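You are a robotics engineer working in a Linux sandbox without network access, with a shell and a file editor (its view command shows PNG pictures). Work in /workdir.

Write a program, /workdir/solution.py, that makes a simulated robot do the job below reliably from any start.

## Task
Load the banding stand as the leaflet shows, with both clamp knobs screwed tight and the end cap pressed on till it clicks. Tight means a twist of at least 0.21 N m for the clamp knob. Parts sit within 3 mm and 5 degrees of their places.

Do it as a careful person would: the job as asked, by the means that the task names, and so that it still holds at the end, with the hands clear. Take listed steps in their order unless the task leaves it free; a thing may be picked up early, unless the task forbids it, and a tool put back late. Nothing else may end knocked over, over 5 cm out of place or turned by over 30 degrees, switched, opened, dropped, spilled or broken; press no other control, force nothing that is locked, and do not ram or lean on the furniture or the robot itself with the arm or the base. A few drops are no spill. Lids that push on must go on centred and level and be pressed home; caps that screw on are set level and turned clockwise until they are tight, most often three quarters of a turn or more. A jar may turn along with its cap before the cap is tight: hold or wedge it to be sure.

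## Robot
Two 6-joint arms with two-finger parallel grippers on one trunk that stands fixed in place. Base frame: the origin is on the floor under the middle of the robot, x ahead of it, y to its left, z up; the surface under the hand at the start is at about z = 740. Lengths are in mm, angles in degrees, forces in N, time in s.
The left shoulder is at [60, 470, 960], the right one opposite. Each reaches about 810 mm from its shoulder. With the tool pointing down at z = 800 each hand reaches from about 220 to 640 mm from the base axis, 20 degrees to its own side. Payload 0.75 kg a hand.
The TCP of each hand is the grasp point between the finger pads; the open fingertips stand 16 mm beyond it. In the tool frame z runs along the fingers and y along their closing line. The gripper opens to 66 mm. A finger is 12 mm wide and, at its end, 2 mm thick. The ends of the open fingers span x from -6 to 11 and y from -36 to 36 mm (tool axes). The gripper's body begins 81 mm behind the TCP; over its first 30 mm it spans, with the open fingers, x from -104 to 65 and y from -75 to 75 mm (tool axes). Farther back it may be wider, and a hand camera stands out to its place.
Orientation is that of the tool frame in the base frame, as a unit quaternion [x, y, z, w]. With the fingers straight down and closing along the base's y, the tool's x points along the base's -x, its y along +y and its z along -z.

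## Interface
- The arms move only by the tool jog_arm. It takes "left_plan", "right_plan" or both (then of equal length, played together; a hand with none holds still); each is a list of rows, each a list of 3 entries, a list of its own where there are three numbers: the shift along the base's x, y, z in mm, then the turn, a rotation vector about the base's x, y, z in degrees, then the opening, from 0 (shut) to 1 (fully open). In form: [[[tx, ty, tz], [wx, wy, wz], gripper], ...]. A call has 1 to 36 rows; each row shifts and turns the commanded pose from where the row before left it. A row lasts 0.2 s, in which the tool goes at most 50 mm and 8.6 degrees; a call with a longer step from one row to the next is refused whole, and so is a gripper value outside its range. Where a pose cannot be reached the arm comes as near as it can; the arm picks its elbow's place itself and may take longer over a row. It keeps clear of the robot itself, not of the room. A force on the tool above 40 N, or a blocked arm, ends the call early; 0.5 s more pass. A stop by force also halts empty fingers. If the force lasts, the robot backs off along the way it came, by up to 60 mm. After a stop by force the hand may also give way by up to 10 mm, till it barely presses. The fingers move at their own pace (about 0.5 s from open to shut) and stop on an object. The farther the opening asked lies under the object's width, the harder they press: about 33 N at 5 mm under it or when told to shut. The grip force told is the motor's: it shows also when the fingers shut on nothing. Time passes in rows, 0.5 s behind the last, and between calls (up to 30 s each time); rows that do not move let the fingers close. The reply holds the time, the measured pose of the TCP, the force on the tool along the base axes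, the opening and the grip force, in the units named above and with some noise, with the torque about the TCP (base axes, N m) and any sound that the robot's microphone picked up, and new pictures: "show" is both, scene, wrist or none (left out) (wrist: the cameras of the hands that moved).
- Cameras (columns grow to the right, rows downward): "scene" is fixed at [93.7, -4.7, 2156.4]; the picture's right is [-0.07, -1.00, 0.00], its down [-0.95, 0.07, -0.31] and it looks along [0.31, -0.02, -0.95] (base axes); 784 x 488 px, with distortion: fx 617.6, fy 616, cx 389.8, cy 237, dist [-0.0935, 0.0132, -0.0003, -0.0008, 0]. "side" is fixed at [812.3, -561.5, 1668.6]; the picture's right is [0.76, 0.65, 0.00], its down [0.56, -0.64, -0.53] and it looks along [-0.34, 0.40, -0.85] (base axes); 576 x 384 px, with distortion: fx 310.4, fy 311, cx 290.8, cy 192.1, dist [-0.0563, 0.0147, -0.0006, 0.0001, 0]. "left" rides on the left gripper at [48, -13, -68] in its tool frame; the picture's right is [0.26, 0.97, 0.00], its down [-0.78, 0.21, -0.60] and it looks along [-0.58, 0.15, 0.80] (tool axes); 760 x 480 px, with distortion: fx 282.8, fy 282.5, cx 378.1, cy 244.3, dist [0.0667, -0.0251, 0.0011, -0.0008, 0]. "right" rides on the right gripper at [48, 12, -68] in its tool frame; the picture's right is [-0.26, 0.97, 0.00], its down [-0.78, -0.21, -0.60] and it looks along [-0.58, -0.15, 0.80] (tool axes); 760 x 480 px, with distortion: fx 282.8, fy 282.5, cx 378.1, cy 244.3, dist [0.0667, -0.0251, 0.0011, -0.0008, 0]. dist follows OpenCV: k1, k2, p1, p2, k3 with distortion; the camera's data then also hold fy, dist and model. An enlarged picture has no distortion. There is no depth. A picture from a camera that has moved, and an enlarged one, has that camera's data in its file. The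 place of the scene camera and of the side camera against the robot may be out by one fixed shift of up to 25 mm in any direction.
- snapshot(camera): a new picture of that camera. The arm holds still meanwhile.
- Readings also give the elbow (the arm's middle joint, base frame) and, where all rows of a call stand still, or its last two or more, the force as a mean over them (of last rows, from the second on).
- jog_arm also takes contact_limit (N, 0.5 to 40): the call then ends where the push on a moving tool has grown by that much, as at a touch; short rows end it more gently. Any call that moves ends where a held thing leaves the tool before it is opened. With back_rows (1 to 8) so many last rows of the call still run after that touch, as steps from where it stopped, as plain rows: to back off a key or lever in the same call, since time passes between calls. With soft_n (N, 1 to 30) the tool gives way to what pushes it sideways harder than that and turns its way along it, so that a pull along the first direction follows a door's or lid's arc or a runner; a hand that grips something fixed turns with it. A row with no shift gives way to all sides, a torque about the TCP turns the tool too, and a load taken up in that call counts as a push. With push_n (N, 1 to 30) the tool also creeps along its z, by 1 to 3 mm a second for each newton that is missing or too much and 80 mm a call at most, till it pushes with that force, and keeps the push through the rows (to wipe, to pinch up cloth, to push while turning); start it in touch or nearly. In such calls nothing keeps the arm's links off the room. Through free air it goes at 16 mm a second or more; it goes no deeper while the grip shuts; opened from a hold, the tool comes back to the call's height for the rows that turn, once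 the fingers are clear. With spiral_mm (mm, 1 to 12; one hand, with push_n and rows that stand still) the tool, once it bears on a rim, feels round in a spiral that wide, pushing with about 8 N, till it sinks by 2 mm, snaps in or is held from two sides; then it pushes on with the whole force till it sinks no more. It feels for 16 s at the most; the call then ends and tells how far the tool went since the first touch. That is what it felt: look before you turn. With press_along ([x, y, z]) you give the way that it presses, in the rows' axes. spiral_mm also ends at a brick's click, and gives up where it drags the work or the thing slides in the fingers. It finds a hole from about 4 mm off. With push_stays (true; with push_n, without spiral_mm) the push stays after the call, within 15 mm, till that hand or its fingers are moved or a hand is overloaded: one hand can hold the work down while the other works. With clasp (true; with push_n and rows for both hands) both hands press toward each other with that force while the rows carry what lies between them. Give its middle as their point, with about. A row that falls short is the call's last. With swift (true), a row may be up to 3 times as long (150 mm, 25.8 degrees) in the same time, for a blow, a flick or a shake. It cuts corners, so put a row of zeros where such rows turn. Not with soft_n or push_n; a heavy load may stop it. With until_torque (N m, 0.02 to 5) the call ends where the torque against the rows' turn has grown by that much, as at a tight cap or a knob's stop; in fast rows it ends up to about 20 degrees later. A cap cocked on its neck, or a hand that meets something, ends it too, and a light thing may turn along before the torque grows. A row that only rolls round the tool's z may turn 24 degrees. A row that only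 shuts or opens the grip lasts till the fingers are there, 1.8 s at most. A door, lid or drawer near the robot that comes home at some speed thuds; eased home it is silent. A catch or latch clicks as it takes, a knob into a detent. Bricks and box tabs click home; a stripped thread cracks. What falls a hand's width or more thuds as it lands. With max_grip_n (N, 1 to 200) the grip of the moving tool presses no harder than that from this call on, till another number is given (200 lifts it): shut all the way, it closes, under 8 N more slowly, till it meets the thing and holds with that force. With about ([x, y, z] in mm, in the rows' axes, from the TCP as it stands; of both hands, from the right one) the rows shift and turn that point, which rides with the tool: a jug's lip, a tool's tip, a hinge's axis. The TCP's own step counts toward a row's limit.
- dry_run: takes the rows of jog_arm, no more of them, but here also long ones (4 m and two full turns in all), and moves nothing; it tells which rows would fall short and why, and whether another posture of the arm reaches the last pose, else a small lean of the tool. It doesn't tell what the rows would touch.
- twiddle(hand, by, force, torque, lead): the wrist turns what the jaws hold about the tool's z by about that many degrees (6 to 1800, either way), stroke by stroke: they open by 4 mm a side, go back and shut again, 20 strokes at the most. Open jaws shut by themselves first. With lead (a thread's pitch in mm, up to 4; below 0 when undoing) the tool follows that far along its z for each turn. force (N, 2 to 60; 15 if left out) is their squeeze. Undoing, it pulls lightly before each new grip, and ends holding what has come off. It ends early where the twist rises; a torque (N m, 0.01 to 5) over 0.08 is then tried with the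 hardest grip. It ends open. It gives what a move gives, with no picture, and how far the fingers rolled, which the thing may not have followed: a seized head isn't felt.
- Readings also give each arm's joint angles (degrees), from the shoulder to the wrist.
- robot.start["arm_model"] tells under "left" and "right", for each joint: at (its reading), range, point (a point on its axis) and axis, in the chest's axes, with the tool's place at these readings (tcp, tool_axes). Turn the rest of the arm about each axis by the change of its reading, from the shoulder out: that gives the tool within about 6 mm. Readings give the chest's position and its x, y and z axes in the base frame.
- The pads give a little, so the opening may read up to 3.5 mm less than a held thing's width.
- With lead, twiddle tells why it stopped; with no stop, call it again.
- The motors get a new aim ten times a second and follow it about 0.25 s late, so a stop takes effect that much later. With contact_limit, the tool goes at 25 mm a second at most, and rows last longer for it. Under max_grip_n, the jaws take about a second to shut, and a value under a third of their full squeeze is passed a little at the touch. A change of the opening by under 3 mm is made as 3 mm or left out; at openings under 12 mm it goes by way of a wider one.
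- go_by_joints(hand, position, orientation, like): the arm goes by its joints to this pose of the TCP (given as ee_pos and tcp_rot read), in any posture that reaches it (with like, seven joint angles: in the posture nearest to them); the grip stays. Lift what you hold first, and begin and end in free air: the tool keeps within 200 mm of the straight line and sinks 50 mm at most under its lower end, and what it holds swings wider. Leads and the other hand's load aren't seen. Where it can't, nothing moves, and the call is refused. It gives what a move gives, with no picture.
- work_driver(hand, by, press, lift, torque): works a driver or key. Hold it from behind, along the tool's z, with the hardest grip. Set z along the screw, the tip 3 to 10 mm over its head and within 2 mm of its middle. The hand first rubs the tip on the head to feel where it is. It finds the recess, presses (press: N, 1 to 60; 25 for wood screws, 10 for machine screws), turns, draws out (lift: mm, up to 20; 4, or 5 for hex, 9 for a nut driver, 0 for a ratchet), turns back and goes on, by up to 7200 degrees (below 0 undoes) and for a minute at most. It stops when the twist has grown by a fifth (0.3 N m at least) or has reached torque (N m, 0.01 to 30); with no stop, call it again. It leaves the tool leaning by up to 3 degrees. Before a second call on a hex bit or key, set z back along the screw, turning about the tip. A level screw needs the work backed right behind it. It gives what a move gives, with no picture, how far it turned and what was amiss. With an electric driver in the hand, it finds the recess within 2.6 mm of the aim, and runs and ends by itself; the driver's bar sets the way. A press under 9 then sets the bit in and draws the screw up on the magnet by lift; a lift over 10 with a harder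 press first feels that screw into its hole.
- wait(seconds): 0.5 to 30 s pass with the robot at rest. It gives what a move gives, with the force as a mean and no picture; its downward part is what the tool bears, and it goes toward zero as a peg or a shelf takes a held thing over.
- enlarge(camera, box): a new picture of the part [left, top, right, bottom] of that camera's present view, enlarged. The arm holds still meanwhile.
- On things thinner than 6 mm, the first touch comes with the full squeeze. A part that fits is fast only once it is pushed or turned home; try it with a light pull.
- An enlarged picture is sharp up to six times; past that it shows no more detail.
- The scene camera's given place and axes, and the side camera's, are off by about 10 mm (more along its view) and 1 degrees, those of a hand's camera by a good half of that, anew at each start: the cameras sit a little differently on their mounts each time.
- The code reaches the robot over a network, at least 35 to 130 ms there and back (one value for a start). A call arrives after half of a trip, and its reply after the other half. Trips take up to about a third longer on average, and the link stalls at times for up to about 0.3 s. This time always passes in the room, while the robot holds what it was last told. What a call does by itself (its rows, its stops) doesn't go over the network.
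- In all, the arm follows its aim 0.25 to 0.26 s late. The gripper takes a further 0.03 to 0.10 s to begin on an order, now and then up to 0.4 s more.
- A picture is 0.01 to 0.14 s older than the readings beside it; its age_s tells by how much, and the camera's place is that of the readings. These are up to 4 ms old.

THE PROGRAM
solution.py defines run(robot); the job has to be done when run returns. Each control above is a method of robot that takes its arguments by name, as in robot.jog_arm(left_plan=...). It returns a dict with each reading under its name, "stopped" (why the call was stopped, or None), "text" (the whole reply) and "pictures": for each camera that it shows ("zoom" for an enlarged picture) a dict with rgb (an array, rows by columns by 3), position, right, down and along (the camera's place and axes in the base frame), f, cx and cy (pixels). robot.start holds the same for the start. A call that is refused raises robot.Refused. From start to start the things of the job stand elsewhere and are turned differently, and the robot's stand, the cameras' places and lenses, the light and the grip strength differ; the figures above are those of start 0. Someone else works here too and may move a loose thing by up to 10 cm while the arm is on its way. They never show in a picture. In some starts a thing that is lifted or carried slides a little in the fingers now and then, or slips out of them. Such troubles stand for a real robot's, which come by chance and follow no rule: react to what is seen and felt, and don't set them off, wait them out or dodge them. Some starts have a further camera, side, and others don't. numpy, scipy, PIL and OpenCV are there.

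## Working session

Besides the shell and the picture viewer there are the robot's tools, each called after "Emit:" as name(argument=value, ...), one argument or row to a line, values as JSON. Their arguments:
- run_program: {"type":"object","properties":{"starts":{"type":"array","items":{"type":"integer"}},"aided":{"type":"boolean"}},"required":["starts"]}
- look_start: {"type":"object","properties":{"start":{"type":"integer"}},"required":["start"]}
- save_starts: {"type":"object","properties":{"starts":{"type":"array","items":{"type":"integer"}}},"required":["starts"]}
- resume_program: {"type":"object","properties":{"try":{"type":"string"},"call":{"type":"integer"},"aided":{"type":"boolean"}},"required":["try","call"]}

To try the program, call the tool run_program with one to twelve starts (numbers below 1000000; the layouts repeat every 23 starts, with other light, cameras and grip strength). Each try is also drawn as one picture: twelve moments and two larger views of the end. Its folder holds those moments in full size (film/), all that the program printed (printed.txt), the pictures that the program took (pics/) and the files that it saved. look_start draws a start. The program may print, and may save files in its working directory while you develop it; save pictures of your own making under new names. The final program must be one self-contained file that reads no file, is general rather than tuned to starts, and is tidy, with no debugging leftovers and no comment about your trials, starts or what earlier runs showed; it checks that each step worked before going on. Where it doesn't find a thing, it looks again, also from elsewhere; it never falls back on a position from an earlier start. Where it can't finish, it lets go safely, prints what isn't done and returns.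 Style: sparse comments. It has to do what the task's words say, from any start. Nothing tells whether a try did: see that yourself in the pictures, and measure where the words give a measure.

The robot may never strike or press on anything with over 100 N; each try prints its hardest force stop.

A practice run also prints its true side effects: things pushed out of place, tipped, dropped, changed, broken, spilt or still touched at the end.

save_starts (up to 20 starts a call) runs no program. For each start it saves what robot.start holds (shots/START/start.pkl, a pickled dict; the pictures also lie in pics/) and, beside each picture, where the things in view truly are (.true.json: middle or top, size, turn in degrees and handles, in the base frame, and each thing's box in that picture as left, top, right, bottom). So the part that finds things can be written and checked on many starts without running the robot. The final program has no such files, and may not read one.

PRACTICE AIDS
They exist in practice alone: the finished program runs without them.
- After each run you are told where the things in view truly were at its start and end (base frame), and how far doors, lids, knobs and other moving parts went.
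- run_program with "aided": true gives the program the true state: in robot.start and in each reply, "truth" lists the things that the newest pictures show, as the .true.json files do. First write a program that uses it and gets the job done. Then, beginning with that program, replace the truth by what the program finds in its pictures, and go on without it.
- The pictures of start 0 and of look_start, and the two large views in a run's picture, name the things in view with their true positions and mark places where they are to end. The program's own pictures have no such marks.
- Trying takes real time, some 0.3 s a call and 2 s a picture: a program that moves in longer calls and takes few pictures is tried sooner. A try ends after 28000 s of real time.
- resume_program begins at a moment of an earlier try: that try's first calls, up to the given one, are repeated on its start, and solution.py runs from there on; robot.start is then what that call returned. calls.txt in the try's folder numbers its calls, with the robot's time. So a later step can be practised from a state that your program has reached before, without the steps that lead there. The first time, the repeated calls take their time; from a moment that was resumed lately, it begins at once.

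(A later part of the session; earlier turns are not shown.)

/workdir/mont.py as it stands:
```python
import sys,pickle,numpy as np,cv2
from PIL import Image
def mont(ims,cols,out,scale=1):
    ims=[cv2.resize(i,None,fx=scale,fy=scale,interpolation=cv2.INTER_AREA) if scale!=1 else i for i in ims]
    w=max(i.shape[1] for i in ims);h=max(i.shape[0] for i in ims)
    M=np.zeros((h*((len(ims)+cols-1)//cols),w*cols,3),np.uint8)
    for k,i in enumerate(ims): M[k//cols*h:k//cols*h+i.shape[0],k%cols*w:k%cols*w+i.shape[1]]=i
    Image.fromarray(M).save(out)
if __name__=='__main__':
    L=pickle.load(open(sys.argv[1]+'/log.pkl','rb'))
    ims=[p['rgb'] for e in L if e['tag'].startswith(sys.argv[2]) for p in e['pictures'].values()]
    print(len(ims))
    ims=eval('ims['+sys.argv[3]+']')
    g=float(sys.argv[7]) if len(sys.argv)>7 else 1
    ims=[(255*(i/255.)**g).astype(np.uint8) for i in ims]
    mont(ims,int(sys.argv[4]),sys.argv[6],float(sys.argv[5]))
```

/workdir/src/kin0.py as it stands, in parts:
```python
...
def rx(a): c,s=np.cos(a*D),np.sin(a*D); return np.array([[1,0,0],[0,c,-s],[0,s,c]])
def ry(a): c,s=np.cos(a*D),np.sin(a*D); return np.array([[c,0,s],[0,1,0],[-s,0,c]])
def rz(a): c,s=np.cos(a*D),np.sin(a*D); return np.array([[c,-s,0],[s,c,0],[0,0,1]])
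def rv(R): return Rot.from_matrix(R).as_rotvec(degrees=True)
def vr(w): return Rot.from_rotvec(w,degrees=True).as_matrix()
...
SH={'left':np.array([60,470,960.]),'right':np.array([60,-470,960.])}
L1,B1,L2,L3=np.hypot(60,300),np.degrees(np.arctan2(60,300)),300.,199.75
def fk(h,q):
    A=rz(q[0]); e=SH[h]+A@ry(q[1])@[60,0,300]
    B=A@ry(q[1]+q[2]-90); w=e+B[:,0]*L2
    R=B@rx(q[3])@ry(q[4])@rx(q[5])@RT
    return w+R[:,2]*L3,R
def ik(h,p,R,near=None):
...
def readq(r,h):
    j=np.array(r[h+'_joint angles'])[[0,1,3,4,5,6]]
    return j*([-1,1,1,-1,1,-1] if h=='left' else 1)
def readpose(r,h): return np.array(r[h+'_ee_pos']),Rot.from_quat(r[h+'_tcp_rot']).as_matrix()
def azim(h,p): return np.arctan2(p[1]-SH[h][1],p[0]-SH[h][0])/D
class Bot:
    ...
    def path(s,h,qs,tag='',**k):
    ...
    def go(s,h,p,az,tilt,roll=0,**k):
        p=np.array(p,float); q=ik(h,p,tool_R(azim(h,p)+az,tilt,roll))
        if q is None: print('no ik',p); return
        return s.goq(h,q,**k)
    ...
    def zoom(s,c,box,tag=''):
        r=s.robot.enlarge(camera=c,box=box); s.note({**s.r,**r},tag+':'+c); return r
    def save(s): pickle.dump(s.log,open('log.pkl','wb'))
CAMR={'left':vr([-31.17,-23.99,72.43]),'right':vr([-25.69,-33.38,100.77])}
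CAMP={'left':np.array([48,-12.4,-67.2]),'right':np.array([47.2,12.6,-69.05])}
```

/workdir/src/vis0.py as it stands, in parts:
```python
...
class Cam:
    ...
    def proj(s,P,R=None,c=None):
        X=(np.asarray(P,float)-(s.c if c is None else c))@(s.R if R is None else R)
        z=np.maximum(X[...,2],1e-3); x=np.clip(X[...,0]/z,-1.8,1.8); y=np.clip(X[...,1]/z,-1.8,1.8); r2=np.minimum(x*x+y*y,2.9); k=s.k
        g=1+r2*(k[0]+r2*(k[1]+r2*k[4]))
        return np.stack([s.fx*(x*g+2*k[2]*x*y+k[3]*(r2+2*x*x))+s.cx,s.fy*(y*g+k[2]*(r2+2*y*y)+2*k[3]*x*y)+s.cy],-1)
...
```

View /workdir/v/a.png

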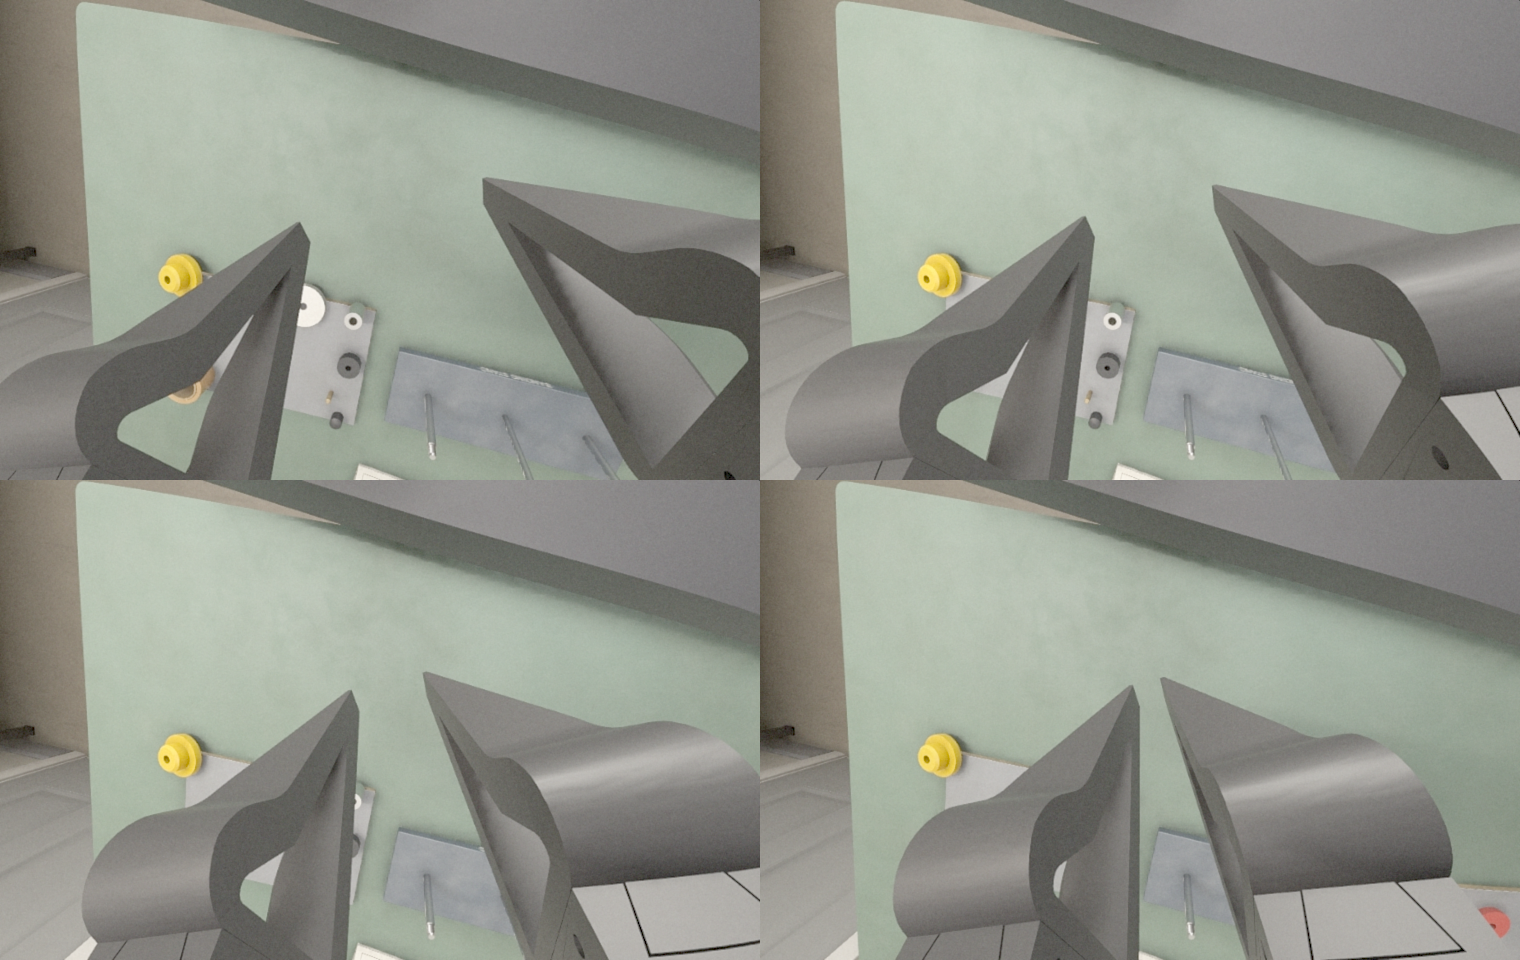

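View /workdir/v/b.png

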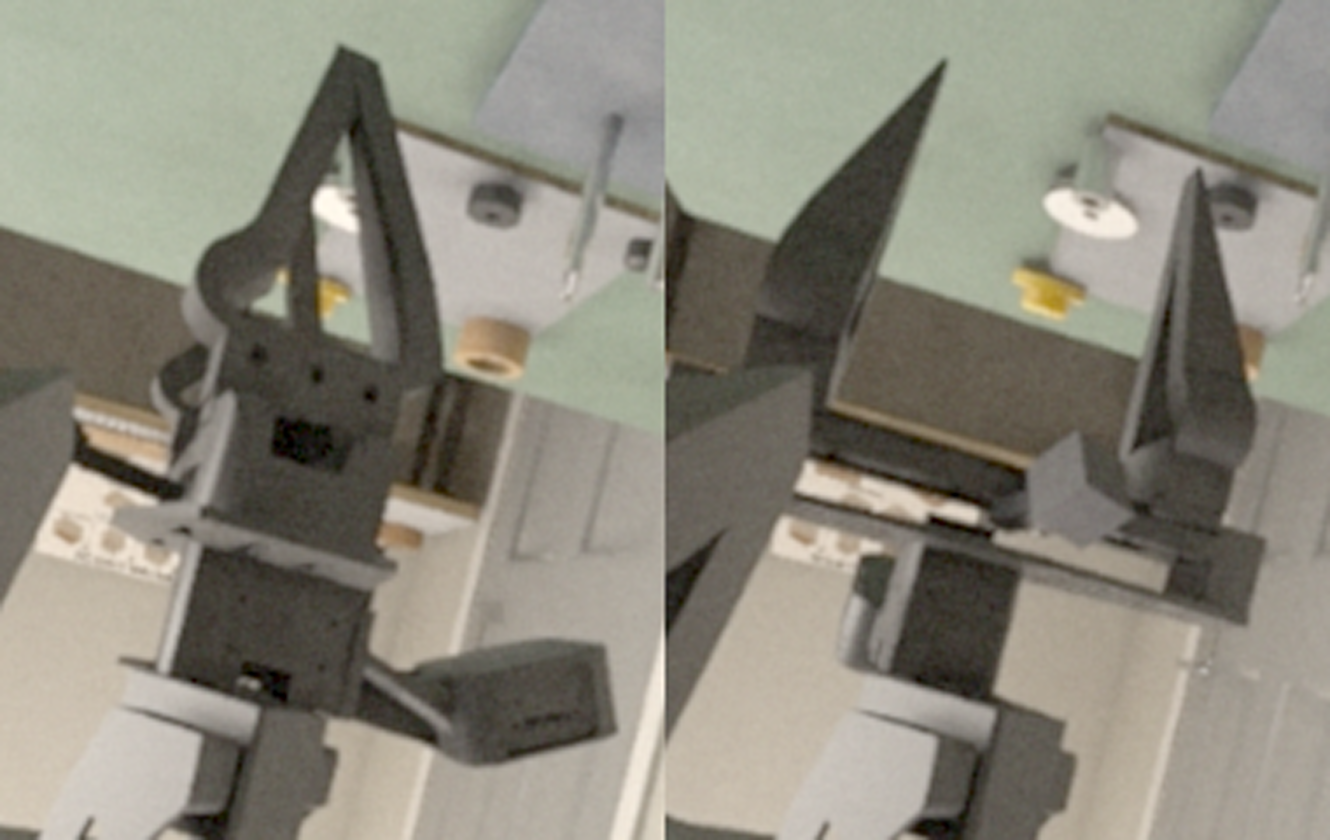

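```bash
cd /workdir; cat > src/vis1.py <<'E'
def unit(v): v=np.asarray(v,float); return v/np.linalg.norm(v,axis=-1,keepdims=True)
def frame(a):
    a=unit(a); x=unit(np.cross([0,1.,0] if abs(a[1])<.9 else [1.,0,0],a)); return np.array([x,np.cross(a,x),a]).T
def prep(cam):
    if not hasattr(cam,'img'):
        cam.img=cv2.GaussianBlur(np.sqrt(cam.rgb.astype(np.float32)+12),(0,0),0.8)
        g=np.linalg.norm(cam.img[::3,2:]-cam.img[::3,:-2],axis=-1)/2; cam.noise=float(np.median(g))+0.004
    return cam.img
def profiles(cam,uv,n,reach,step):
    t=np.arange(-reach,reach+step/2,step); tg=np.stack([-n[:,1],n[:,0]],1); out=0
    for k in (-1.5,0,1.5):
        m=(uv+k*tg)[:,None]+t[None,:,None]*n[:,None]
        out=out+cv2.remap(prep(cam),m.astype(np.float32),None,cv2.INTER_CUBIC,borderMode=cv2.BORDER_REPLICATE)/3
    return t,out
def edge_hits(cam,uv,n,sig):
    step=max(.5,sig/8); t,p=profiles(cam,uv,n,step*round((2.5*sig+2)/step),step)
    g=np.linalg.norm(p[:,2:]-p[:,:-2],axis=-1)/(2*step)/cam.noise; t=t[1:-1]
    a,b,c=g[:,:-2],g[:,1:-1],g[:,2:]; t=t[1:-1]
    s=np.clip(b-1.2,0,None); s=s/(s+3)
    sc=np.where((b>a)&(b>=c),s*np.exp(-t*t/(2*sig*sig)),0); k=sc.argmax(1); i=np.arange(len(k))
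    a,b,c=a[i,k],b[i,k],c[i,k]
    return t[k]+step*np.clip(.5*(a-c)/np.minimum(a-2*b+c,-1e-6),-.5,.5),np.where(sc[i,k]>0,s[i,k],0)
def ring(r,z,n):
    a=(np.arange(n)+.5)*2*np.pi/n; c,s=np.cos(a),np.sin(a)
    return np.stack([r*c,r*s,0*c+z],1),np.stack([-s,c,0*c],1)
def seg(a,b,n):
    a,b=np.array(a,float),np.array(b,float); t=(np.arange(n)[:,None]+.5)/n
    return a+t*(b-a),np.tile(unit(b-a),(n,1))
def cat(l): return np.vstack([x[0] for x in l]),np.vstack([x[1] for x in l])
def cyl_hides(P,c,r,z0,z1):
    d=c-P; A=d[:,0]**2+d[:,1]**2+1e-9; B=(P[:,:2]*d[:,:2]).sum(1); C=(P[:,:2]**2).sum(1)-r*r
    q=B*B-A*C; s=np.sqrt(np.maximum(q,0)); dz=np.where(abs(d[:,2])<1e-9,1e-9,d[:,2])
    u,v=(z0-P[:,2])/dz,(z1-P[:,2])/dz
    return (q>0)&(np.maximum.reduce([(-B-s)/A,np.minimum(u,v),0*A])<np.minimum.reduce([(-B+s)/A,np.maximum(u,v),1+0*A]))
def lathe_contour(prof,c,rings=(),n=48,dz=2.):
    out=[ring(r,z,n) for r,z in list(prof)+list(rings)]
    az=np.arctan2(c[1],c[0]); d=np.hypot(c[0],c[1])
    for (r,z),(r1,z1) in zip(prof,prof[1:]):
        if r==r1 and d>r:
            for s in (-1,1):
                a=az+s*np.arccos(r/d); out.append(seg([r*np.cos(a),r*np.sin(a),z],[r*np.cos(a),r*np.sin(a),z1],max(2,int((z1-z)/dz))))
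    P,T=cat(out); ok=np.ones(len(P),bool)
    for (r,z),(r1,z1) in zip(prof,prof[1:]):
        if z1>z: ok&=~cyl_hides(P,c,min(r,r1)-.15,z+.15,z1-.15)
    return P[ok],T[ok]
def box_contour(sx,sy,sz,c,step=6):
    C=np.array([[-1,-1],[1,-1],[1,1],[-1,1]])*[sx/2,sy/2]; out=[]
    for a,b in zip(C,np.roll(C,-1,0)):
        n=int(np.linalg.norm(a-b)/step); out.append(seg([*a,sz],[*b,sz],n)); m=(a+b)/2
        if (c[:2]-m)@unit(m)>0.25*c[2]: out.append(seg([*a,0],[*b,0],n//2))
    return cat(out)
def draw(cam,uv,col=(255,0,255),im=None,k=1):
    if im is None: im=cv2.resize(cam.rgb,None,fx=k,fy=k,interpolation=cv2.INTER_CUBIC)
    for u in uv:
        if np.all(np.abs(u)<5000): cv2.circle(im,(int(round((u[0]+.5)*k-.5)),int(round((u[1]+.5)*k-.5))),1,col,-1)
    return im
def fit(x,views,prior,sigs,debug=False):
    """views: list of (cam, sampler); sampler(x) -> (f, weights) with f(x)->(uv, uv of point + tangent)"""
    x=np.array(x,float); x0,sd=prior
    for sig in sigs:
        obs=[]
        for cam,sampler in views:
            f=sampler(x); u,v=f(x); t=unit(v-u+1e-9); n=np.stack([-t[:,1],t[:,0]],1)
            H,W=cam.rgb.shape[:2]; ins=(u[:,0]>3)&(u[:,0]<W-4)&(u[:,1]>3)&(u[:,1]<H-4)
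            if not ins.any(): continue
            off,w=edge_hits(cam,u,n,sig); obs.append((f,n,(u*n).sum(1)+off,w*ins,ins))
        res=lambda x:np.concatenate([(f(x)[0]*n).sum(1)-d for f,n,d,w,_ in obs]); w0=np.concatenate([o[3] for o in obs]); ins=np.concatenate([o[4] for o in obs])
        r=res(x); J=np.stack([(res(x+.01*e)-r)/.01 for e in np.eye(len(x))],1); dx=0*x
        for it in range(5):
            e=r+J@dx; w=w0/(1+(e/(.4*sig))**2)**(1+(it>1))
            Hs=(J.T*w)@J+np.diag(1/sd**2); dx=-np.linalg.solve(Hs,(J.T*w)@r+(x-x0)/sd**2)
        x=x+dx
    e=r+J@dx; good=(w0>.2)&(abs(e)<1.2)
    return x,np.linalg.inv(Hs),good.sum()/max(1,ins.sum()),np.sqrt(np.mean(e[good]**2)) if good.any() else 9,int(good.sum())
E
cat > /tmp/a.py <<'E'
for f in('kin0','vis0','vis1'): exec(open(f'src/{f}.py').read())
from mont import mont
from scipy.optimize import least_squares
# triangulate finger vertices
L=pickle.load(open('runs/005_start7/log.pkl','rb'))
F=[e for e in L if e['tag']=='fing:right']
def tcam(e,h):
    c=Cam(e['pictures'][h]); c.c=CAMP[h].copy(); c.R=CAMR[h].copy(); return c
c=tcam(F[0],'right'); W=[65.9,46.1,26.0,9.9]
pts={'Atipf':[(300,222),(325,216),(351,210),(373,205)],'Atipr':[(310,243),(335,237),(359,231),(379,227)],
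'Btipf':[(483,178),(453,185),(424,192),(401,197)],'Btipr':[(484,204),(455,211),(426,217)],'Aapex':[(290,267),(319,260),(346,253)],'Bapex':[(509,222),(474,231),(438,238)],
'Aknee':[(218,364),(247,372)],'Bknee':[(637,314),(566,323),(493,330)],'Awin':[(186,472),(227,460),(266,442)],'Bwin':[(652,468),(585,479)],
'Abase':[(92,463),(155,454),(220,447),(273,443)],'Bbase':[None,(681,398),(573,409),(488,412)],'Bbaseout':[None,None,None,(693,398)],'Abaseout':[None,(40,472),(97,460),(148,456)],
'Binknee':[(610,250),(552,263),(486,278)],'Boutknee':[None,(690,233),(615,247),(557,257)],'Aoutknee':[(110,343),(165,334),(215,329),(258,323)]}
for k,u in pts.items():
    sg=-1 if k[0]=='A' else 1
    f=lambda P:np.concatenate([c.proj(P+[0,sg*w/2,0])-np.array(uu) for w,uu in zip(W,u) if uu])
    o=least_squares(f,[0,0,0.]); print(k,o.x,np.abs(o.fun).max().round(1))
E
PYTHONPATH=. python3 /tmp/a.py
```

```text
Traceback (most recent call last):
  File "/tmp/a.py", line 1, in <module>
    for f in('kin0','vis0','vis1'): exec(open(f'src/{f}.py').read())
                                    ~~~~^^^^^^^^^^^^^^^^^^^^^^^^^^^^
  File "<string>", line 1, in <module>
ModuleNotFoundError: No module named 'cv2'
```

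```bash
cd /workdir; echo $PYTHONPATH; PYTHONPATH=$PYTHONPATH:. python3 /tmp/a.py
```

```text
Atipf [ 0.28  3.17 20.39] 0.3
Atipr [-9.75  2.97 20.91] 0.8
Btipf [ 0.15  3.66 21.36] 0.3
Btipr [-7.91  2.72 17.76] 0.3
Aapex [-6.29  0.79  3.64] 1.1
Bapex [-4.17  4.4  -0.65] 0.9
Aknee [-29.25 -30.51 -15.34] 6.4
Bknee [  5.19   7.7  -40.68] 2.5
Awin [-17.62 -15.96 -45.36] 10.5
Bwin [-18.4    7.05 -53.  ] 2.9
Abase [  8.86  -6.59 -53.74] 2.9
Bbase [ 11.53  10.76 -54.81] 3.0
Bbaseout [-28.33  54.25 -39.39] 0.0
Abaseout [ 11.24 -22.81 -54.69] 3.9
Binknee [  8.04   9.79 -30.78] 4.1
Boutknee [ 11.45  28.04 -32.98] 0.7
Aoutknee [ 14.83 -11.83 -37.78] 4.5
```

```bash
cd /workdir; cat > dev.py <<'E'
for f in('kin0','vis0','vis1'): exec(open(f'/workdir/src/{f}.py').read())
from mont import mont
from scipy.optimize import least_squares
import json,glob
E
cat > /tmp/a.py <<'E'
from dev import *
pics=[]
for s in range(12):
    st=pickle.load(open(f'shots/{s}/start.pkl','rb'))
    for h in SH: pics.append((h,[(Cam(st['pictures'][h]),st[h+'_width'])]))
L=pickle.load(open('runs/005_start7/log.pkl','rb'))
for h in SH: pics.append((h,[(Cam(e['pictures'][h]),e[h+'_width']) for e in L if e['tag']=='fing:'+h][:3]))
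def fing(g,w):
    out=[]
    for s in (-1,1):
        F0=[g[0],s*(w/2+g[1]),16]; R0=[g[2],s*(w/2+g[7]),16]
        F1=np.array([g[3],s*(w/2+g[4]),-24]); R1=np.array([g[5],s*(w/2+g[6]),-34])
        out+=[seg(F1,F0,30) if s<0 else seg(F0,F1,30),seg(F0,R0,8) if s<0 else seg(R0,F0,8),seg(R0,R1,30) if s<0 else seg(R1,R0,30)]
    return cat(out)
g=np.array([7.5,.3,-2.5,18,15,-13,0,0])
def coarse(h,cam,w):
    P,T=fing(g,w); im=prep(cam).mean(2); im=cv2.GaussianBlur(np.log(im),(0,0),2.); gx,gy=cv2.Sobel(im,cv2.CV_32F,1,0)/8,cv2.Sobel(im,cv2.CV_32F,0,1)/8
    u=cam.proj(P,CAMR[h],CAMP[h]); t=unit(cam.proj(P+T,CAMR[h],CAMP[h])-u); n=np.stack([t[:,1],-t[:,0]],1)
    a=np.arange(-15,15.1,1.25); G=np.stack(np.meshgrid(a,a,a),-1).reshape(-1,3)
    U=np.round(cam.proj(P[None]-G[:,None],CAMR[h],CAMP[h])).astype(int); x=np.clip(U[...,0],0,759); y=np.clip(U[...,1],0,479)
    sc=np.tanh((gx[y,x]*n[:,0]+gy[y,x]*n[:,1])/.03).mean(1); k=sc.argmax(); return G[k],sc[k]
X=[np.r_[coarse(h,*v[0])[0],0,0,0] for h,v in pics]
def smp(h,cam,w,gf):
    def f(x):
        P,T=fing(gf(x),w); R=CAMR[h]@vr(x[3:6]); c=CAMP[h]+x[:3]; return cam.proj(P,R,c),cam.proj(P+.1*T,R,c)
    return lambda x:f
for it in range(3):
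    N=len(pics); views=[]
    for i,(h,v) in enumerate(pics):
        for cam,w in v:
            def mk(i=i,h=h,cam=cam,w=w):
                cache={}
                def f(x):
                    key=np.r_[x[8+6*i:14+6*i],x[:8]]; k=key.tobytes()
                    if k not in cache: cache[k]=smp(h,cam,w,lambda y:y[6:])(0)(key)
                    return cache[k]
                return lambda x:f
            views.append((cam,mk()))
    x,C,fr,rms,n=fit(np.r_[g,np.ravel(X)],views,(np.r_[g,np.zeros(6*N)],np.r_[[3]*8,[5,5,5,.5,.5,.5]*N]),[5,3,2,1.5] if it==0 else [2,1.5])
    g=x[:8]; X=x[8:].reshape(-1,6); m=X[:,:3].mean(0); print(g,fr,rms,m,X.std(0))
print(X[[14,15,24,25,0,1,2,3]])
ims=[]
for i in (0,1,4,5,10,11,18,19,24):
    h,v=pics[i]; cam,w=v[-1]; ims.append(draw(cam,smp(h,cam,w,lambda y:g)(0)(X[i])[0]))
mont(ims,3,'v/a.png',.7)
E
time python3 /tmp/a.py
```

```text
[  9.26   0.14  -1.03  17.2   17.89 -18.38   4.61  -0.02] 0.9830799411476214 0.24365526886704617 [0.31 0.7  0.66] [4.64 3.27 5.41 0.32 0.3  0.35]
[  9.06   0.14  -1.23  16.95  18.07 -18.69   4.66  -0.03] 0.9823442864149092 0.23954686658399282 [0.1  0.7  0.69] [4.66 3.28 5.41 0.32 0.3  0.35]
[  8.99   0.14  -1.3   16.87  18.08 -18.77   4.67  -0.03] 0.9830799411476214 0.2410439538173251 [0.03 0.7  0.69] [4.66 3.28 5.42 0.32 0.3  0.35]
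[[-0.43 -3.54 -2.8  -0.08  0.21  0.17]
 [ 8.33 -2.69 -4.51 -0.25 -0.14  0.21]
 [-0.49 -3.55 -3.18  0.04  0.24  0.18]
 [ 8.39 -2.73 -4.77 -0.23 -0.12  0.23]
 [-2.25 -3.39  6.07  0.63 -0.2  -0.11]
 [-2.7  -0.21  2.63 -0.06  0.45 -0.27]
 [-9.49  5.83  4.51  0.16 -0.    0.19]
 [-2.21  5.31  9.41  0.11  0.09 -0.2 ]]
real	0m7.165s
user	0m7.047s
sys	0m1.210s
```

View /workdir/v/a.png

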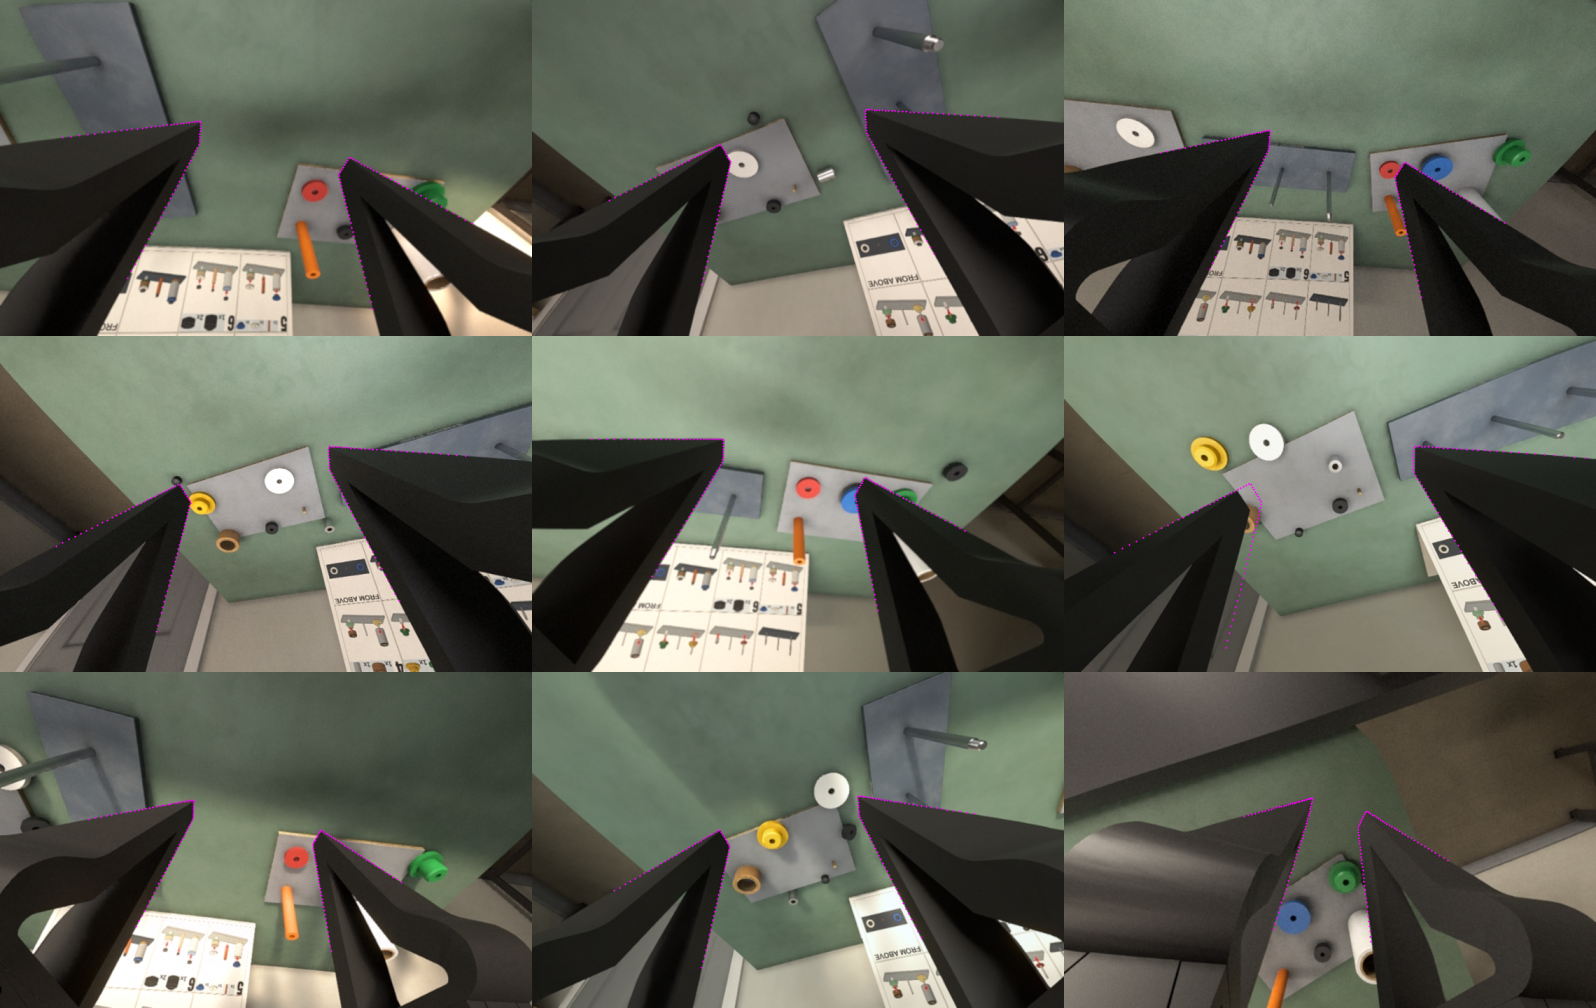

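```bash
cd /workdir; cat >> src/vis1.py <<'E'
FING=dict(F0=(8.3,.14,16),R0=(-2.0,0,16),F1=(16.2,18.1,-24),R1=(-19.5,4.67,-34))
def finger_edges(w):
    out=[]
    for s in (-1,1):
        F0,R0,F1,R1=[np.array([x,s*(w/2+y),z]) for x,y,z in FING.values()]
        for a,b,n in ((F1,F0,30),(F0,R0,8),(R0,R1,30)): out.append(seg(a,b,n) if s<0 else seg(b,a,n))
    return cat(out)
def hand_eye(h,shots):
    a=np.arange(-18,18.1,1.25); G=np.stack(np.meshgrid(a,a,a),-1).reshape(-1,3); sc=0
    for cam,w in shots:
        P,T=finger_edges(w); P,T=P[::2],T[::2]; im=cv2.GaussianBlur(np.log(prep(cam).mean(2)),(0,0),2.); gx,gy=cv2.Sobel(im,cv2.CV_32F,1,0)/8,cv2.Sobel(im,cv2.CV_32F,0,1)/8
        t=unit(cam.proj(P+T,CAMR[h],CAMP[h])-cam.proj(P,CAMR[h],CAMP[h]))
        U=np.round(cam.proj(P[None]-G[:,None],CAMR[h],CAMP[h])).astype(int); x=np.clip(U[...,0],0,759); y=np.clip(U[...,1],0,479)
        sc=sc+np.tanh((gx[y,x]*t[:,1]-gy[y,x]*t[:,0])/.03).mean(1)
    def view(cam,w):
        P,T=finger_edges(w)
        def f(x): R=CAMR[h]@vr(x[3:]); c=CAMP[h]+x[:3]; return cam.proj(P,R,c),cam.proj(P+.1*T,R,c)
        return cam,lambda x:f
    x,C,fr,rms,n=fit(np.r_[G[sc.argmax()],0,0,0],[view(*s) for s in shots],(np.zeros(6),np.array([9,9,9,.8,.8,.8])),[4,3,2,1.5,1.5])
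    return CAMP[h]+x[:3],CAMR[h]@vr(x[3:]),fr,x
from scipy.spatial import ConvexHull
def finger_hulls(w):
    V=np.array([[8.3,0,16],[-2,0,16],[8.3,1,16],[-2,1,16],[17,20,-27],[17,3,-27],[-21,4,-34],[-15,22,-30],[-24,6,-62],[-24,30,-62],[20,6,-62],[20,30,-62]])
    B=np.array([[x,y,z] for x,z in((17,-27),(27,-38),(27,-52),(20,-62),(0,-45)) for y in (4,28)]+[[17,20,-27]]); B=B[~((B[:,2]==-27)&(B[:,1]==28))]
    return [ConvexHull((X+[0,w/2,0])*[1,s,1]).equations for s in(-1,1) for X in (V,B)]
def hull_hides(P,c,E,grow=0):
    a=P@E[:,:3].T+E[:,3]-grow; b=(c-P)@E[:,:3].T; b=np.where(abs(b)<1e-9,1e-9,b); t=-a/b
    return np.where(b<0,t,0).max(1).clip(0)<np.where(b>0,t,1).min(1).clip(None,1)
PROF={'brake disc':[(22,0),(22,8)],'yellow hub':[(29,0),(29,8),(18.5,8),(18.5,21),(15.5,24)],'green hub':[(29,0),(29,8),(18.5,8),(18.5,29),(15.5,32)],
'blue hub':[(15.5,0),(18.5,3),(18.5,16),(29,16),(29,24)],'keeper disc':[(29,0),(29,8)],'bundling film reel':[(28,0),(28,100)],'paper band roll':[(28,0),(28,30)],
'guide roller':[(11,0),(11,100)],'spacer sleeve':[(11,0),(11,30)],'clamp knob':[(9,0),(9,3),(15.7,3),(15.7,15)],'end cap':[(9,0),(9,12),(5,15)]}
BORE={'bundling film reel':19,'paper band roll':19,'guide roller':4.5,'clamp knob':4,'end cap':0}
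E
cat > /tmp/a.py <<'E'
from dev import *
def scene_contour(T,c):
    out=[]; cyl=[]
    for t in T:
        n=t['name']; p=np.array(t['centre']); R=rz(t['yaw'])
        if n=='hub board': p[2]=740; P,Tn=box_contour(260,180,8,(c-p)@R)
        elif n=='stand base':
            p[2]=740; l=[box_contour(300,110,12,(c-p)@R)]
            for x,r,z in ((-100,5,130),(0,4,115),(100,5,80)):
                o=np.array([x,0,0]); a,b=lathe_contour([(r,12),(r,z)],(c-p)@R-o,n=4,dz=5); l.append((a+o,b))
            P,Tn=cat(l)
        elif n in PROF:
            if t['tilt']>1:
                cyl.append((p-[0,0,t['size'][2]/2+8],PROF[n][0][0]+14,t['size'][2]+16,None)); continue
            p[2]=t['foot_top_z'][0]; R=np.eye(3); H=PROF[n][-1][1]
            P,Tn=lathe_contour(PROF[n],c-p,[(BORE.get(n,5.5),H)],n=24,dz=5); cyl.append((p,max(r for r,z in PROF[n])+1,H,len(out)))
        else: continue
        out.append((P@R.T+p,Tn@R.T))
    for i,(P,Tn) in enumerate(out):
        ok=np.ones(len(P),bool)
        for p,r,H,j in cyl:
            if j!=i: ok&=~cyl_hides(P-p,c-p,r,0,H)
        out[i]=(P[ok],Tn[ok])
    return out
ims=[]; OUT={}
for s in (1,2,7):
    L=pickle.load(open(f'runs/004_start{s}/log.pkl','rb'))
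    T=list({(t['name'],tuple(t['centre'])):t for e in L for t in e.get('truth',[])}.values())
    for h in SH:
        E=[e for e in L if e['tag']=='cal:'+h]
        cp,cR,fr,x=hand_eye(h,[(Cam(e['pictures'][h]),66) for e in E[:4]]); print(s,h,fr,x)
        FH=finger_hulls(66); res=[]
        for e in E:
            cam=Cam(e['pictures'][h]); Rt=cam.R@CAMR[h].T; pt=cam.c-Rt@CAMP[h]
            R0=Rt@cR; c0=pt+Rt@cp
            def vis(R,c):
                o=scene_contour(T,c); P,Tn=cat(o); ids=np.concatenate([[i]*len(x[0]) for i,x in enumerate(o)]); Pt=((P-c)@R)@cR.T+cp; X=(P-c)@R; ok=(X[:,2]>20)&(np.hypot(X[:,0],X[:,1])<1.65*X[:,2])
                for H in FH: ok&=~hull_hides(Pt,cp,H,1.5)
                return P[ok],Tn[ok],ids[ok]
            P,Tn,_=vis(R0,c0); P,Tn=P[::3],Tn[::3]
            im=cv2.GaussianBlur(prep(cam),(0,0),1.5); gx,gy=cv2.Sobel(im,cv2.CV_32F,1,0)/8,cv2.Sobel(im,cv2.CV_32F,0,1)/8
            A,B,C=[cv2.GaussianBlur(v,(0,0),1.5) for v in((gx*gx).sum(2),(gx*gy).sum(2),(gy*gy).sum(2))]; N=A+C+.05**2; A,B=(A-C)/N,2*B/N
            a=np.arange(-6,6.1,.75); G=np.stack(np.meshgrid(a,a,a),-1).reshape(-1,3)
            t=unit(cam.proj(P+Tn,R0,c0)-cam.proj(P,R0,c0)); c2=t[:,1]**2-t[:,0]**2; s2=-2*t[:,0]*t[:,1]
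            X=np.einsum('pi,gij->gpj',(P-c0)@R0,vr(G)); U=np.round(cam.proj(X,np.eye(3),np.zeros(3))).astype(int); ins=(U[...,0]>0)&(U[...,0]<759)&(U[...,1]>0)&(U[...,1]<479)
            xx=np.clip(U[...,0],0,759); yy=np.clip(U[...,1],0,479); sc=((A[yy,xx]*c2+B[yy,xx]*s2)*ins).sum(1)
            keep={}
            def smp(x):
                P,Tn,ids=vis(R0@vr(x[3:]),c0+x[:3]); keep['P']=(P,Tn,ids)
                def f(x): R=R0@vr(x[3:]); c=c0+x[:3]; return cam.proj(P,R,c),cam.proj(P+.1*Tn,R,c)
                return f
            x,Cv,fr,rms,n=fit(np.r_[0,0,0,G[sc.argmax()]],[(cam,smp)],(np.zeros(6),np.array([15,15,15,5,5,5.])),[6,4,4,3,2,1.5,1.5])
            R=R0@vr(x[3:]); c=c0+x[:3]; Rtt=R@cR.T; ptt=c-Rtt@cp
            res.append(dict(q=ik(h,pt,Rt,readq(e,h)),pt=pt,Rt=Rt,R=Rtt,p=ptt,C=Cv,fr=fr,n=n,qc=e['qc'][h],cp=cp,cR=cR))
            if s==1 and h=='right' and len(res)<13: print(res[-1]['q'].round(0),ptt-pt,rv(Rt.T@Rtt),round(fr,2),round(rms,2),n)
            if len(res) in(3,9) : ims.append(draw(cam,smp(x)(x)[0]))
        OUT[s,h]=res
pickle.dump(OUT,open('cal.pkl','wb')); mont(ims[:9],3,'v/a.png',.7)
E
time python3 /tmp/a.py
```

```text
1 left 0.9851851851851852 [-10.18   5.79   4.52   0.18   0.02   0.18]
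1 right 0.9871323529411765 [-2.91  5.4   9.47  0.1   0.04 -0.2 ]
[ 11.   8. 102.  21.  54. 158.] [-0.22  0.97 -1.53] [-0.69 -1.01 -0.88] 0.88 0.47 637
[ 43.  12. 102. -16.  50.  59.] [ 1.12 -0.35 -2.43] [ 1.39 -0.51 -1.07] 0.89 0.49 494
[ 29.  22.  73.  16.  70. -32.] [-0.03 -0.87 -2.37] [ 0.64  1.27 -0.5 ] 0.89 0.43 281
[ 31.  29.  73.   6.  66. -79.] [ 0.66 -0.96 -0.4 ] [-0.53  1.49 -0.69] 0.91 0.45 745
[ 12.   1. 103.  -4.  61.  -4.] [-2.4   2.5   0.19] [ 1.7  0.5 -0.7] 0.9 0.46 361
[ 37.  38.  53.   1.  88. -19.] [-0.23 -2.56 -2.2 ] [ 1.32  0.74 -0.27] 0.89 0.49 289
[ 25. -19. 129. -17.  47. -95.] [ 0.45 -0.86 -1.46] [-0.45  1.03 -1.06] 0.9 0.47 769
[ 47.  42.  46.   1.  93. -69.] [ 1.29 -2.08 -1.58] [-0.14  1.66 -0.2 ] 0.96 0.36 449
[45. 39. 59.  0. 80. 10.] [ 0.08 -1.91 -2.41] [ 1.66  0.35 -0.3 ] 0.91 0.49 339
[  7.  -0. 111.  -4.  53. 158.] [-0.57  1.12  0.34] [-1.01 -0.74 -1.  ] 0.88 0.39 309
[27. 36. 53. -0. 77. 29.] [-3.23 -0.02 -0.96] [ 1.32 -0.83 -0.66] 0.94 0.4 223
[ 21.  15.  87.  -2.  82. -10.] [-2.28 -0.06 -0.36] [ 1.65  0.59 -0.27] 0.92 0.41 379
2 left 0.9981617647058824 [ 4.61 -4.81  0.49 -0.06 -0.19 -0.23]
2 right 0.9926470588235294 [-4.85  4.2   6.57 -0.31 -0.57  0.21]
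7 left 0.9761029411764706 [-1.12 -3.76 -2.89 -0.06  0.34  0.18]
7 right 0.9908088235294118 [ 7.88 -2.51 -4.53 -0.38 -0.2   0.23]
real	0m44.921s
user	0m42.634s
sys	0m2.464s
```

View /workdir/v/a.png

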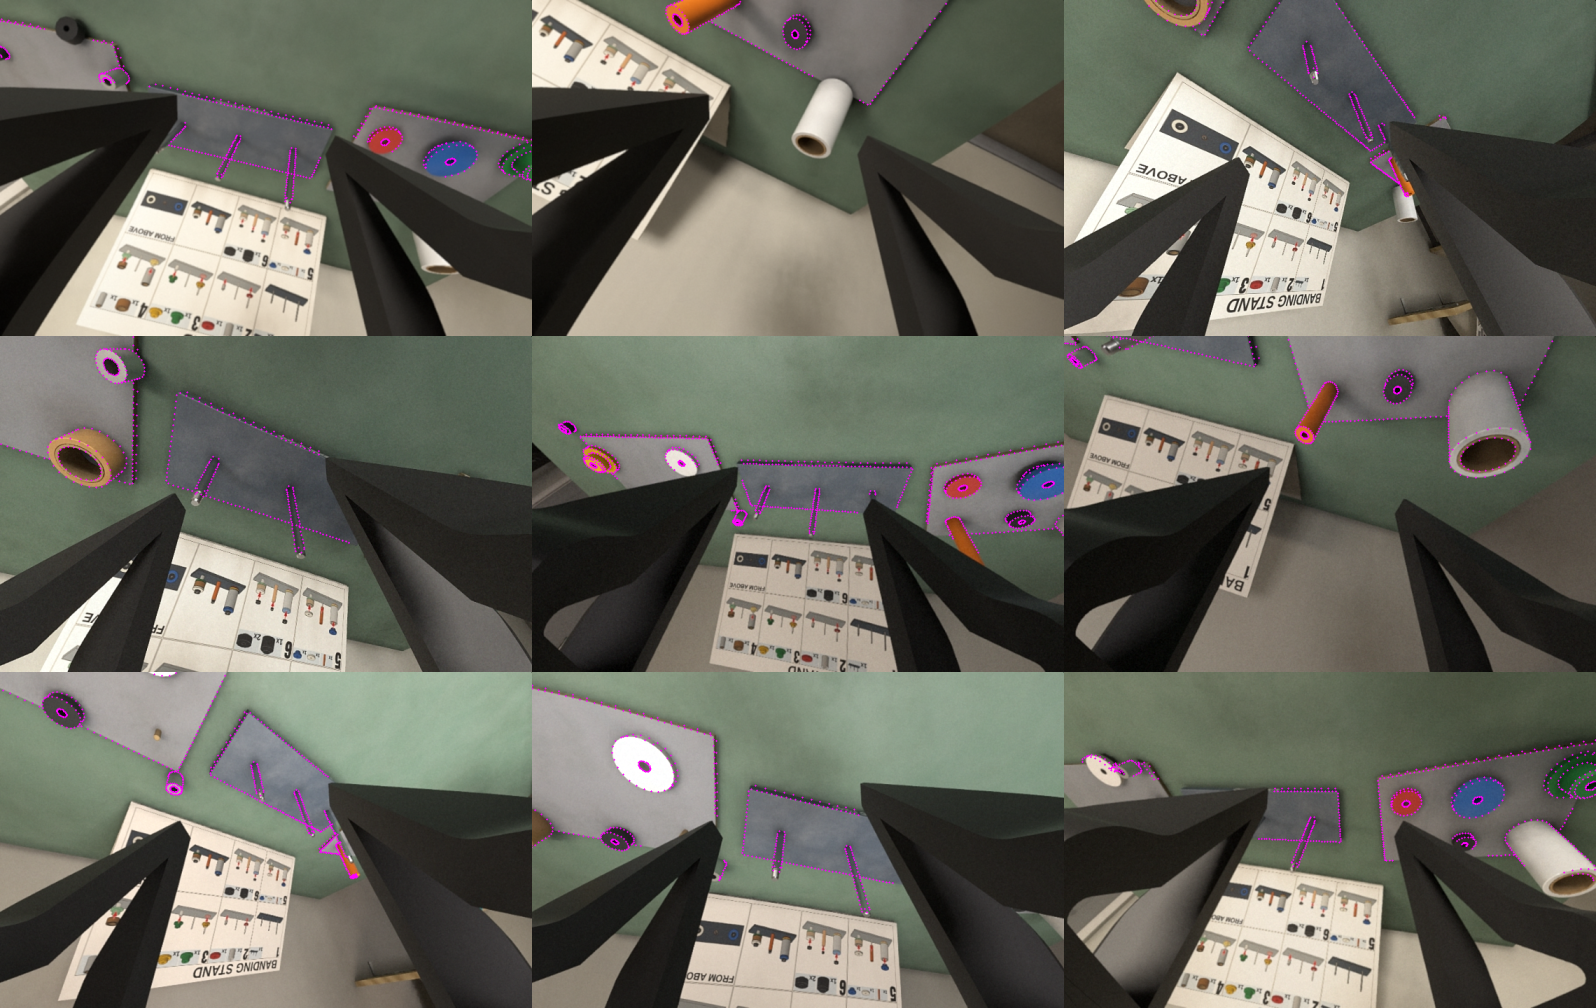

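```bash
cd /workdir; cat > /tmp/a.py <<'E'
from dev import *
O=pickle.load(open('cal.pkl','rb'))
def model(h,r,x,prev,mode):
    q=r['q']; p,R=fk(h,q); w=p-R[:,2]*L3
    rw=np.hypot(*(w-SH[h])[:2])/500; pit=(q[1]+q[2]-90)*D
    fa=rz(q[0])@ry(pit/D); ax4=(fa@rx(q[3]))[:,1]; lever=R[:,2]
    tq=lambda ax:np.cross(lever,[0,0,-1])@ax
    d=x[:6].copy()
    if mode>0: d+=[0,x[12]*rw,x[13]*np.cos(pit),x[14]*tq(fa[:,0]),x[15]*tq(ax4),0]
    if mode>1: d+=x[16:22]*np.sign(r['qc']-prev)
    if mode>2: d+=[0,0,0,x[22]*np.tanh(tq(fa[:,0])*20),x[23]*np.tanh(tq(ax4)*20),x[24]*R[2,1]]
    p,R=fk(h,q+d); return p+R@x[6:9],R@vr(x[9:12])
for (s,h),res in O.items():
    for mode in (0,1,2,3):
        def f(x,raw=False):
            out=[]
            for i,r in enumerate(res):
                if i==0 or r['n']<200 or r['fr']<.8: continue
                p,R=model(h,r,x,res[i-1]['qc'],mode); c=p+R@r['cp']; Rc=R@r['cR']; c1=r['p']+r['R']@r['cp']; R1=r['R']@r['cR']
                e=np.r_[c-c1,rv(R1.T@Rc)]
                out.append(np.r_[p-r['p'],rv(r['R'].T@R)] if raw else np.linalg.cholesky(np.linalg.inv(r['C']*2+np.diag([.3,.3,.3,.05,.05,.05])**2)).T@e)
            return np.array(out) if raw else np.r_[np.ravel(out),x/np.r_[[2]*6,[1]*3,[.5]*3,[2]*13]]
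        o=least_squares(f,np.zeros(25),loss='soft_l1'); e=f(o.x,True)
        print(s,h,mode,len(e),round(o.cost),e.std(0),o.x[:6] if mode==0 else '',o.x[12:] if mode==3 else '')
E
time python3 /tmp/a.py
```

```text
1 left 0 23 97 [0.76 0.65 1.06 0.21 0.19 0.11] [ 1.18  0.29 -0.55 -2.51  1.6  -1.02] 
1 left 1 23 86 [0.72 0.76 0.78 0.18 0.23 0.11]  
1 left 2 23 82 [0.68 0.73 0.72 0.19 0.22 0.1 ]  
1 left 3 23 77 [0.63 0.71 0.68 0.19 0.22 0.11]  [-0.53 -0.26 -0.31 -0.77  0.   -0.   -0.01  0.03 -0.03  0.03  0.02  0.14 -0.06]
1 right 0 23 115 [1.23 1.61 1.16 0.25 0.29 0.1 ] [ 0.37  0.25 -0.31 -1.28  0.6   0.17] 
1 right 1 23 107 [1.31 1.59 1.17 0.27 0.33 0.12]  
1 right 2 23 94 [1.27 1.38 1.22 0.26 0.31 0.13]  
1 right 3 23 90 [1.25 1.39 1.21 0.27 0.29 0.13]  [-0.54 -0.39 -0.94 -0.43 -0.03  0.07 -0.   -0.04 -0.05 -0.01  0.15 -0.02  0.19]
2 left 0 29 75 [0.44 0.66 1.29 0.21 0.18 0.09] [-0.08  0.01 -0.03  0.13 -0.11  2.82] 
2 left 1 29 69 [0.46 0.66 1.27 0.2  0.2  0.09]  
2 left 2 29 67 [0.46 0.67 1.28 0.2  0.19 0.09]  
2 left 3 29 67 [0.47 0.67 1.28 0.19 0.2  0.08]  [ 0.28 -0.31 -0.25 -0.19  0.    0.01 -0.   -0.01 -0.02 -0.01  0.02  0.02 -0.11]
2 right 0 28 96 [1.6  0.95 1.37 0.38 0.39 0.11] [ 0.93  0.1  -0.02 -2.4  -0.16  0.98] 
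2 right 1 28 95 [1.61 0.97 1.36 0.38 0.39 0.11]  
2 right 2 28 92 [1.61 0.97 1.35 0.38 0.39 0.11]  
2 right 3 28 91 [1.61 0.97 1.35 0.38 0.39 0.12]  [-0.12  0.31 -0.07  0.08 -0.01  0.05  0.01  0.   -0.01  0.    0.   -0.03  0.14]
7 left 0 20 114 [1.67 0.88 1.06 0.24 0.26 0.14] [ 1.97  0.3  -0.69 -4.46  1.85  3.8 ] 
7 left 1 20 112 [1.67 0.88 1.02 0.24 0.27 0.14]  
7 left 2 20 102 [1.42 0.78 0.93 0.27 0.26 0.14]  
7 left 3 20 99 [1.43 0.78 0.9  0.26 0.26 0.14]  [-0.29 -0.2   0.13 -0.99  0.02  0.02 -0.05  0.05 -0.07  0.03 -0.02  0.21  0.04]
7 right 0 26 66 [1.06 1.04 0.79 0.23 0.27 0.13] [ 0.33 -0.05 -0.02 -0.9   0.2  -0.38] 
7 right 1 26 63 [1.04 1.04 0.75 0.23 0.27 0.12]  
7 right 2 26 61 [1.03 1.01 0.76 0.23 0.27 0.12]  
7 right 3 26 57 [1.02 1.   0.75 0.22 0.27 0.09]  [-0.15 -0.02  0.31  0.23 -0.01 -0.   -0.    0.02  0.01 -0.01 -0.04 -0.02 -0.43]
real	0m32.901s
user	0m33.047s
sys	0m0.040s
```

```bash
cd /workdir; cat > src/exp4.py <<'E'
def run(robot):
    b=Bot(robot); h='right'; out=open('out.txt','w')
    def P(*a): print(*a,file=out)
    b.go('left',[300,350,1000],0,0)
    b.go(h,[500,-150,960],0,28,still=2)
    for j,st in ((0,.08),(1,.15),(2,.12),(3,.1),(4,.1),(5,.1)):
        for s in [1]*(14)+[-1]*22+[1]*8:
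            q=b.qc[h].copy(); q[j]+=s*st; b.path(h,[q],tag=f'step{j}')
    P(robot.dry_run(right_plan=[[[0,0,-10],[0,0,0],1]])['text'])
    # posts
    st=[t for t in robot.start['truth'] if t['name']=='stand base'][0]
    for x,z in ((100,835),(0,860),(-100,880)):
        T=np.array(st['centre'])+rz(st['yaw'])@[x,0,0]; T[2]=z
        for dz,back,tilt in ((40,0,33),(25,45,42)):
            p=T+rz(azim(h,T))@[-back,0,dz]
            if b.go(h,p,0,tilt,still=1,show='wrist',tag='post_full') is None: continue
            c=Cam(b.r['pictures'][h]); u=c.proj(T); b.zoom(h,[int(u[0]-95),int(u[1]-70),int(u[0]+95),int(u[1]+50)],'post')
        b.go(h,T+[-60,-40,90],0,30)
    b.go(h,[330,-120,950],0,0); b.g[h]=0
    b.go(h,[330,-120,790],0,0,still=2,tag='above')
    rep=lambda t:P(t,b.r['stopped'],readpose(b.r,h)[0],readpose(b.r,h)[0]-b.cmd[h][0],readq(b.r,h)-b.qc[h],b.r[h+'_contact_force'],b.r[h+'_wrist_torque'])
    rep('above')
    for z in list(range(780,715,-8))+list(range(724,800,8)):
        b.go(h,[330,-120,z],0,0,tag='press'); rep(z)
    b.go(h,[330,-120,720],0,0,contact_limit=4,tag='touch'); rep('touch'); P(b.r['text'][:300])
    for i in range(2): b.path(h,[b.qc[h]]*2); rep('still')
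    b.go(h,[330,-120,780],0,0,tag='up'); rep('up')
    p,R=fk(h,b.qc[h])
    b.r=robot.go_by_joints(hand=h,position=[330,-120,850],orientation=list(map(float,Rot.from_matrix(R).as_quat()))); b.qc[h]=ik(h,np.array([330,-120,850.]),R); b.cmd[h]=fk(h,b.qc[h]); rep('joints'); P(b.r['text'][:200])
    b.path(h,[b.qc[h]]*2); rep('still')
    b.go(h,[330,-120,900],0,0); rep('up'); b.go(h,[330,-120,850],0,0); rep('down')
    b.save(); out.close()
E
cat src/kin0.py src/vis0.py src/exp4.py > solution.py
```

```text
(no output)
```

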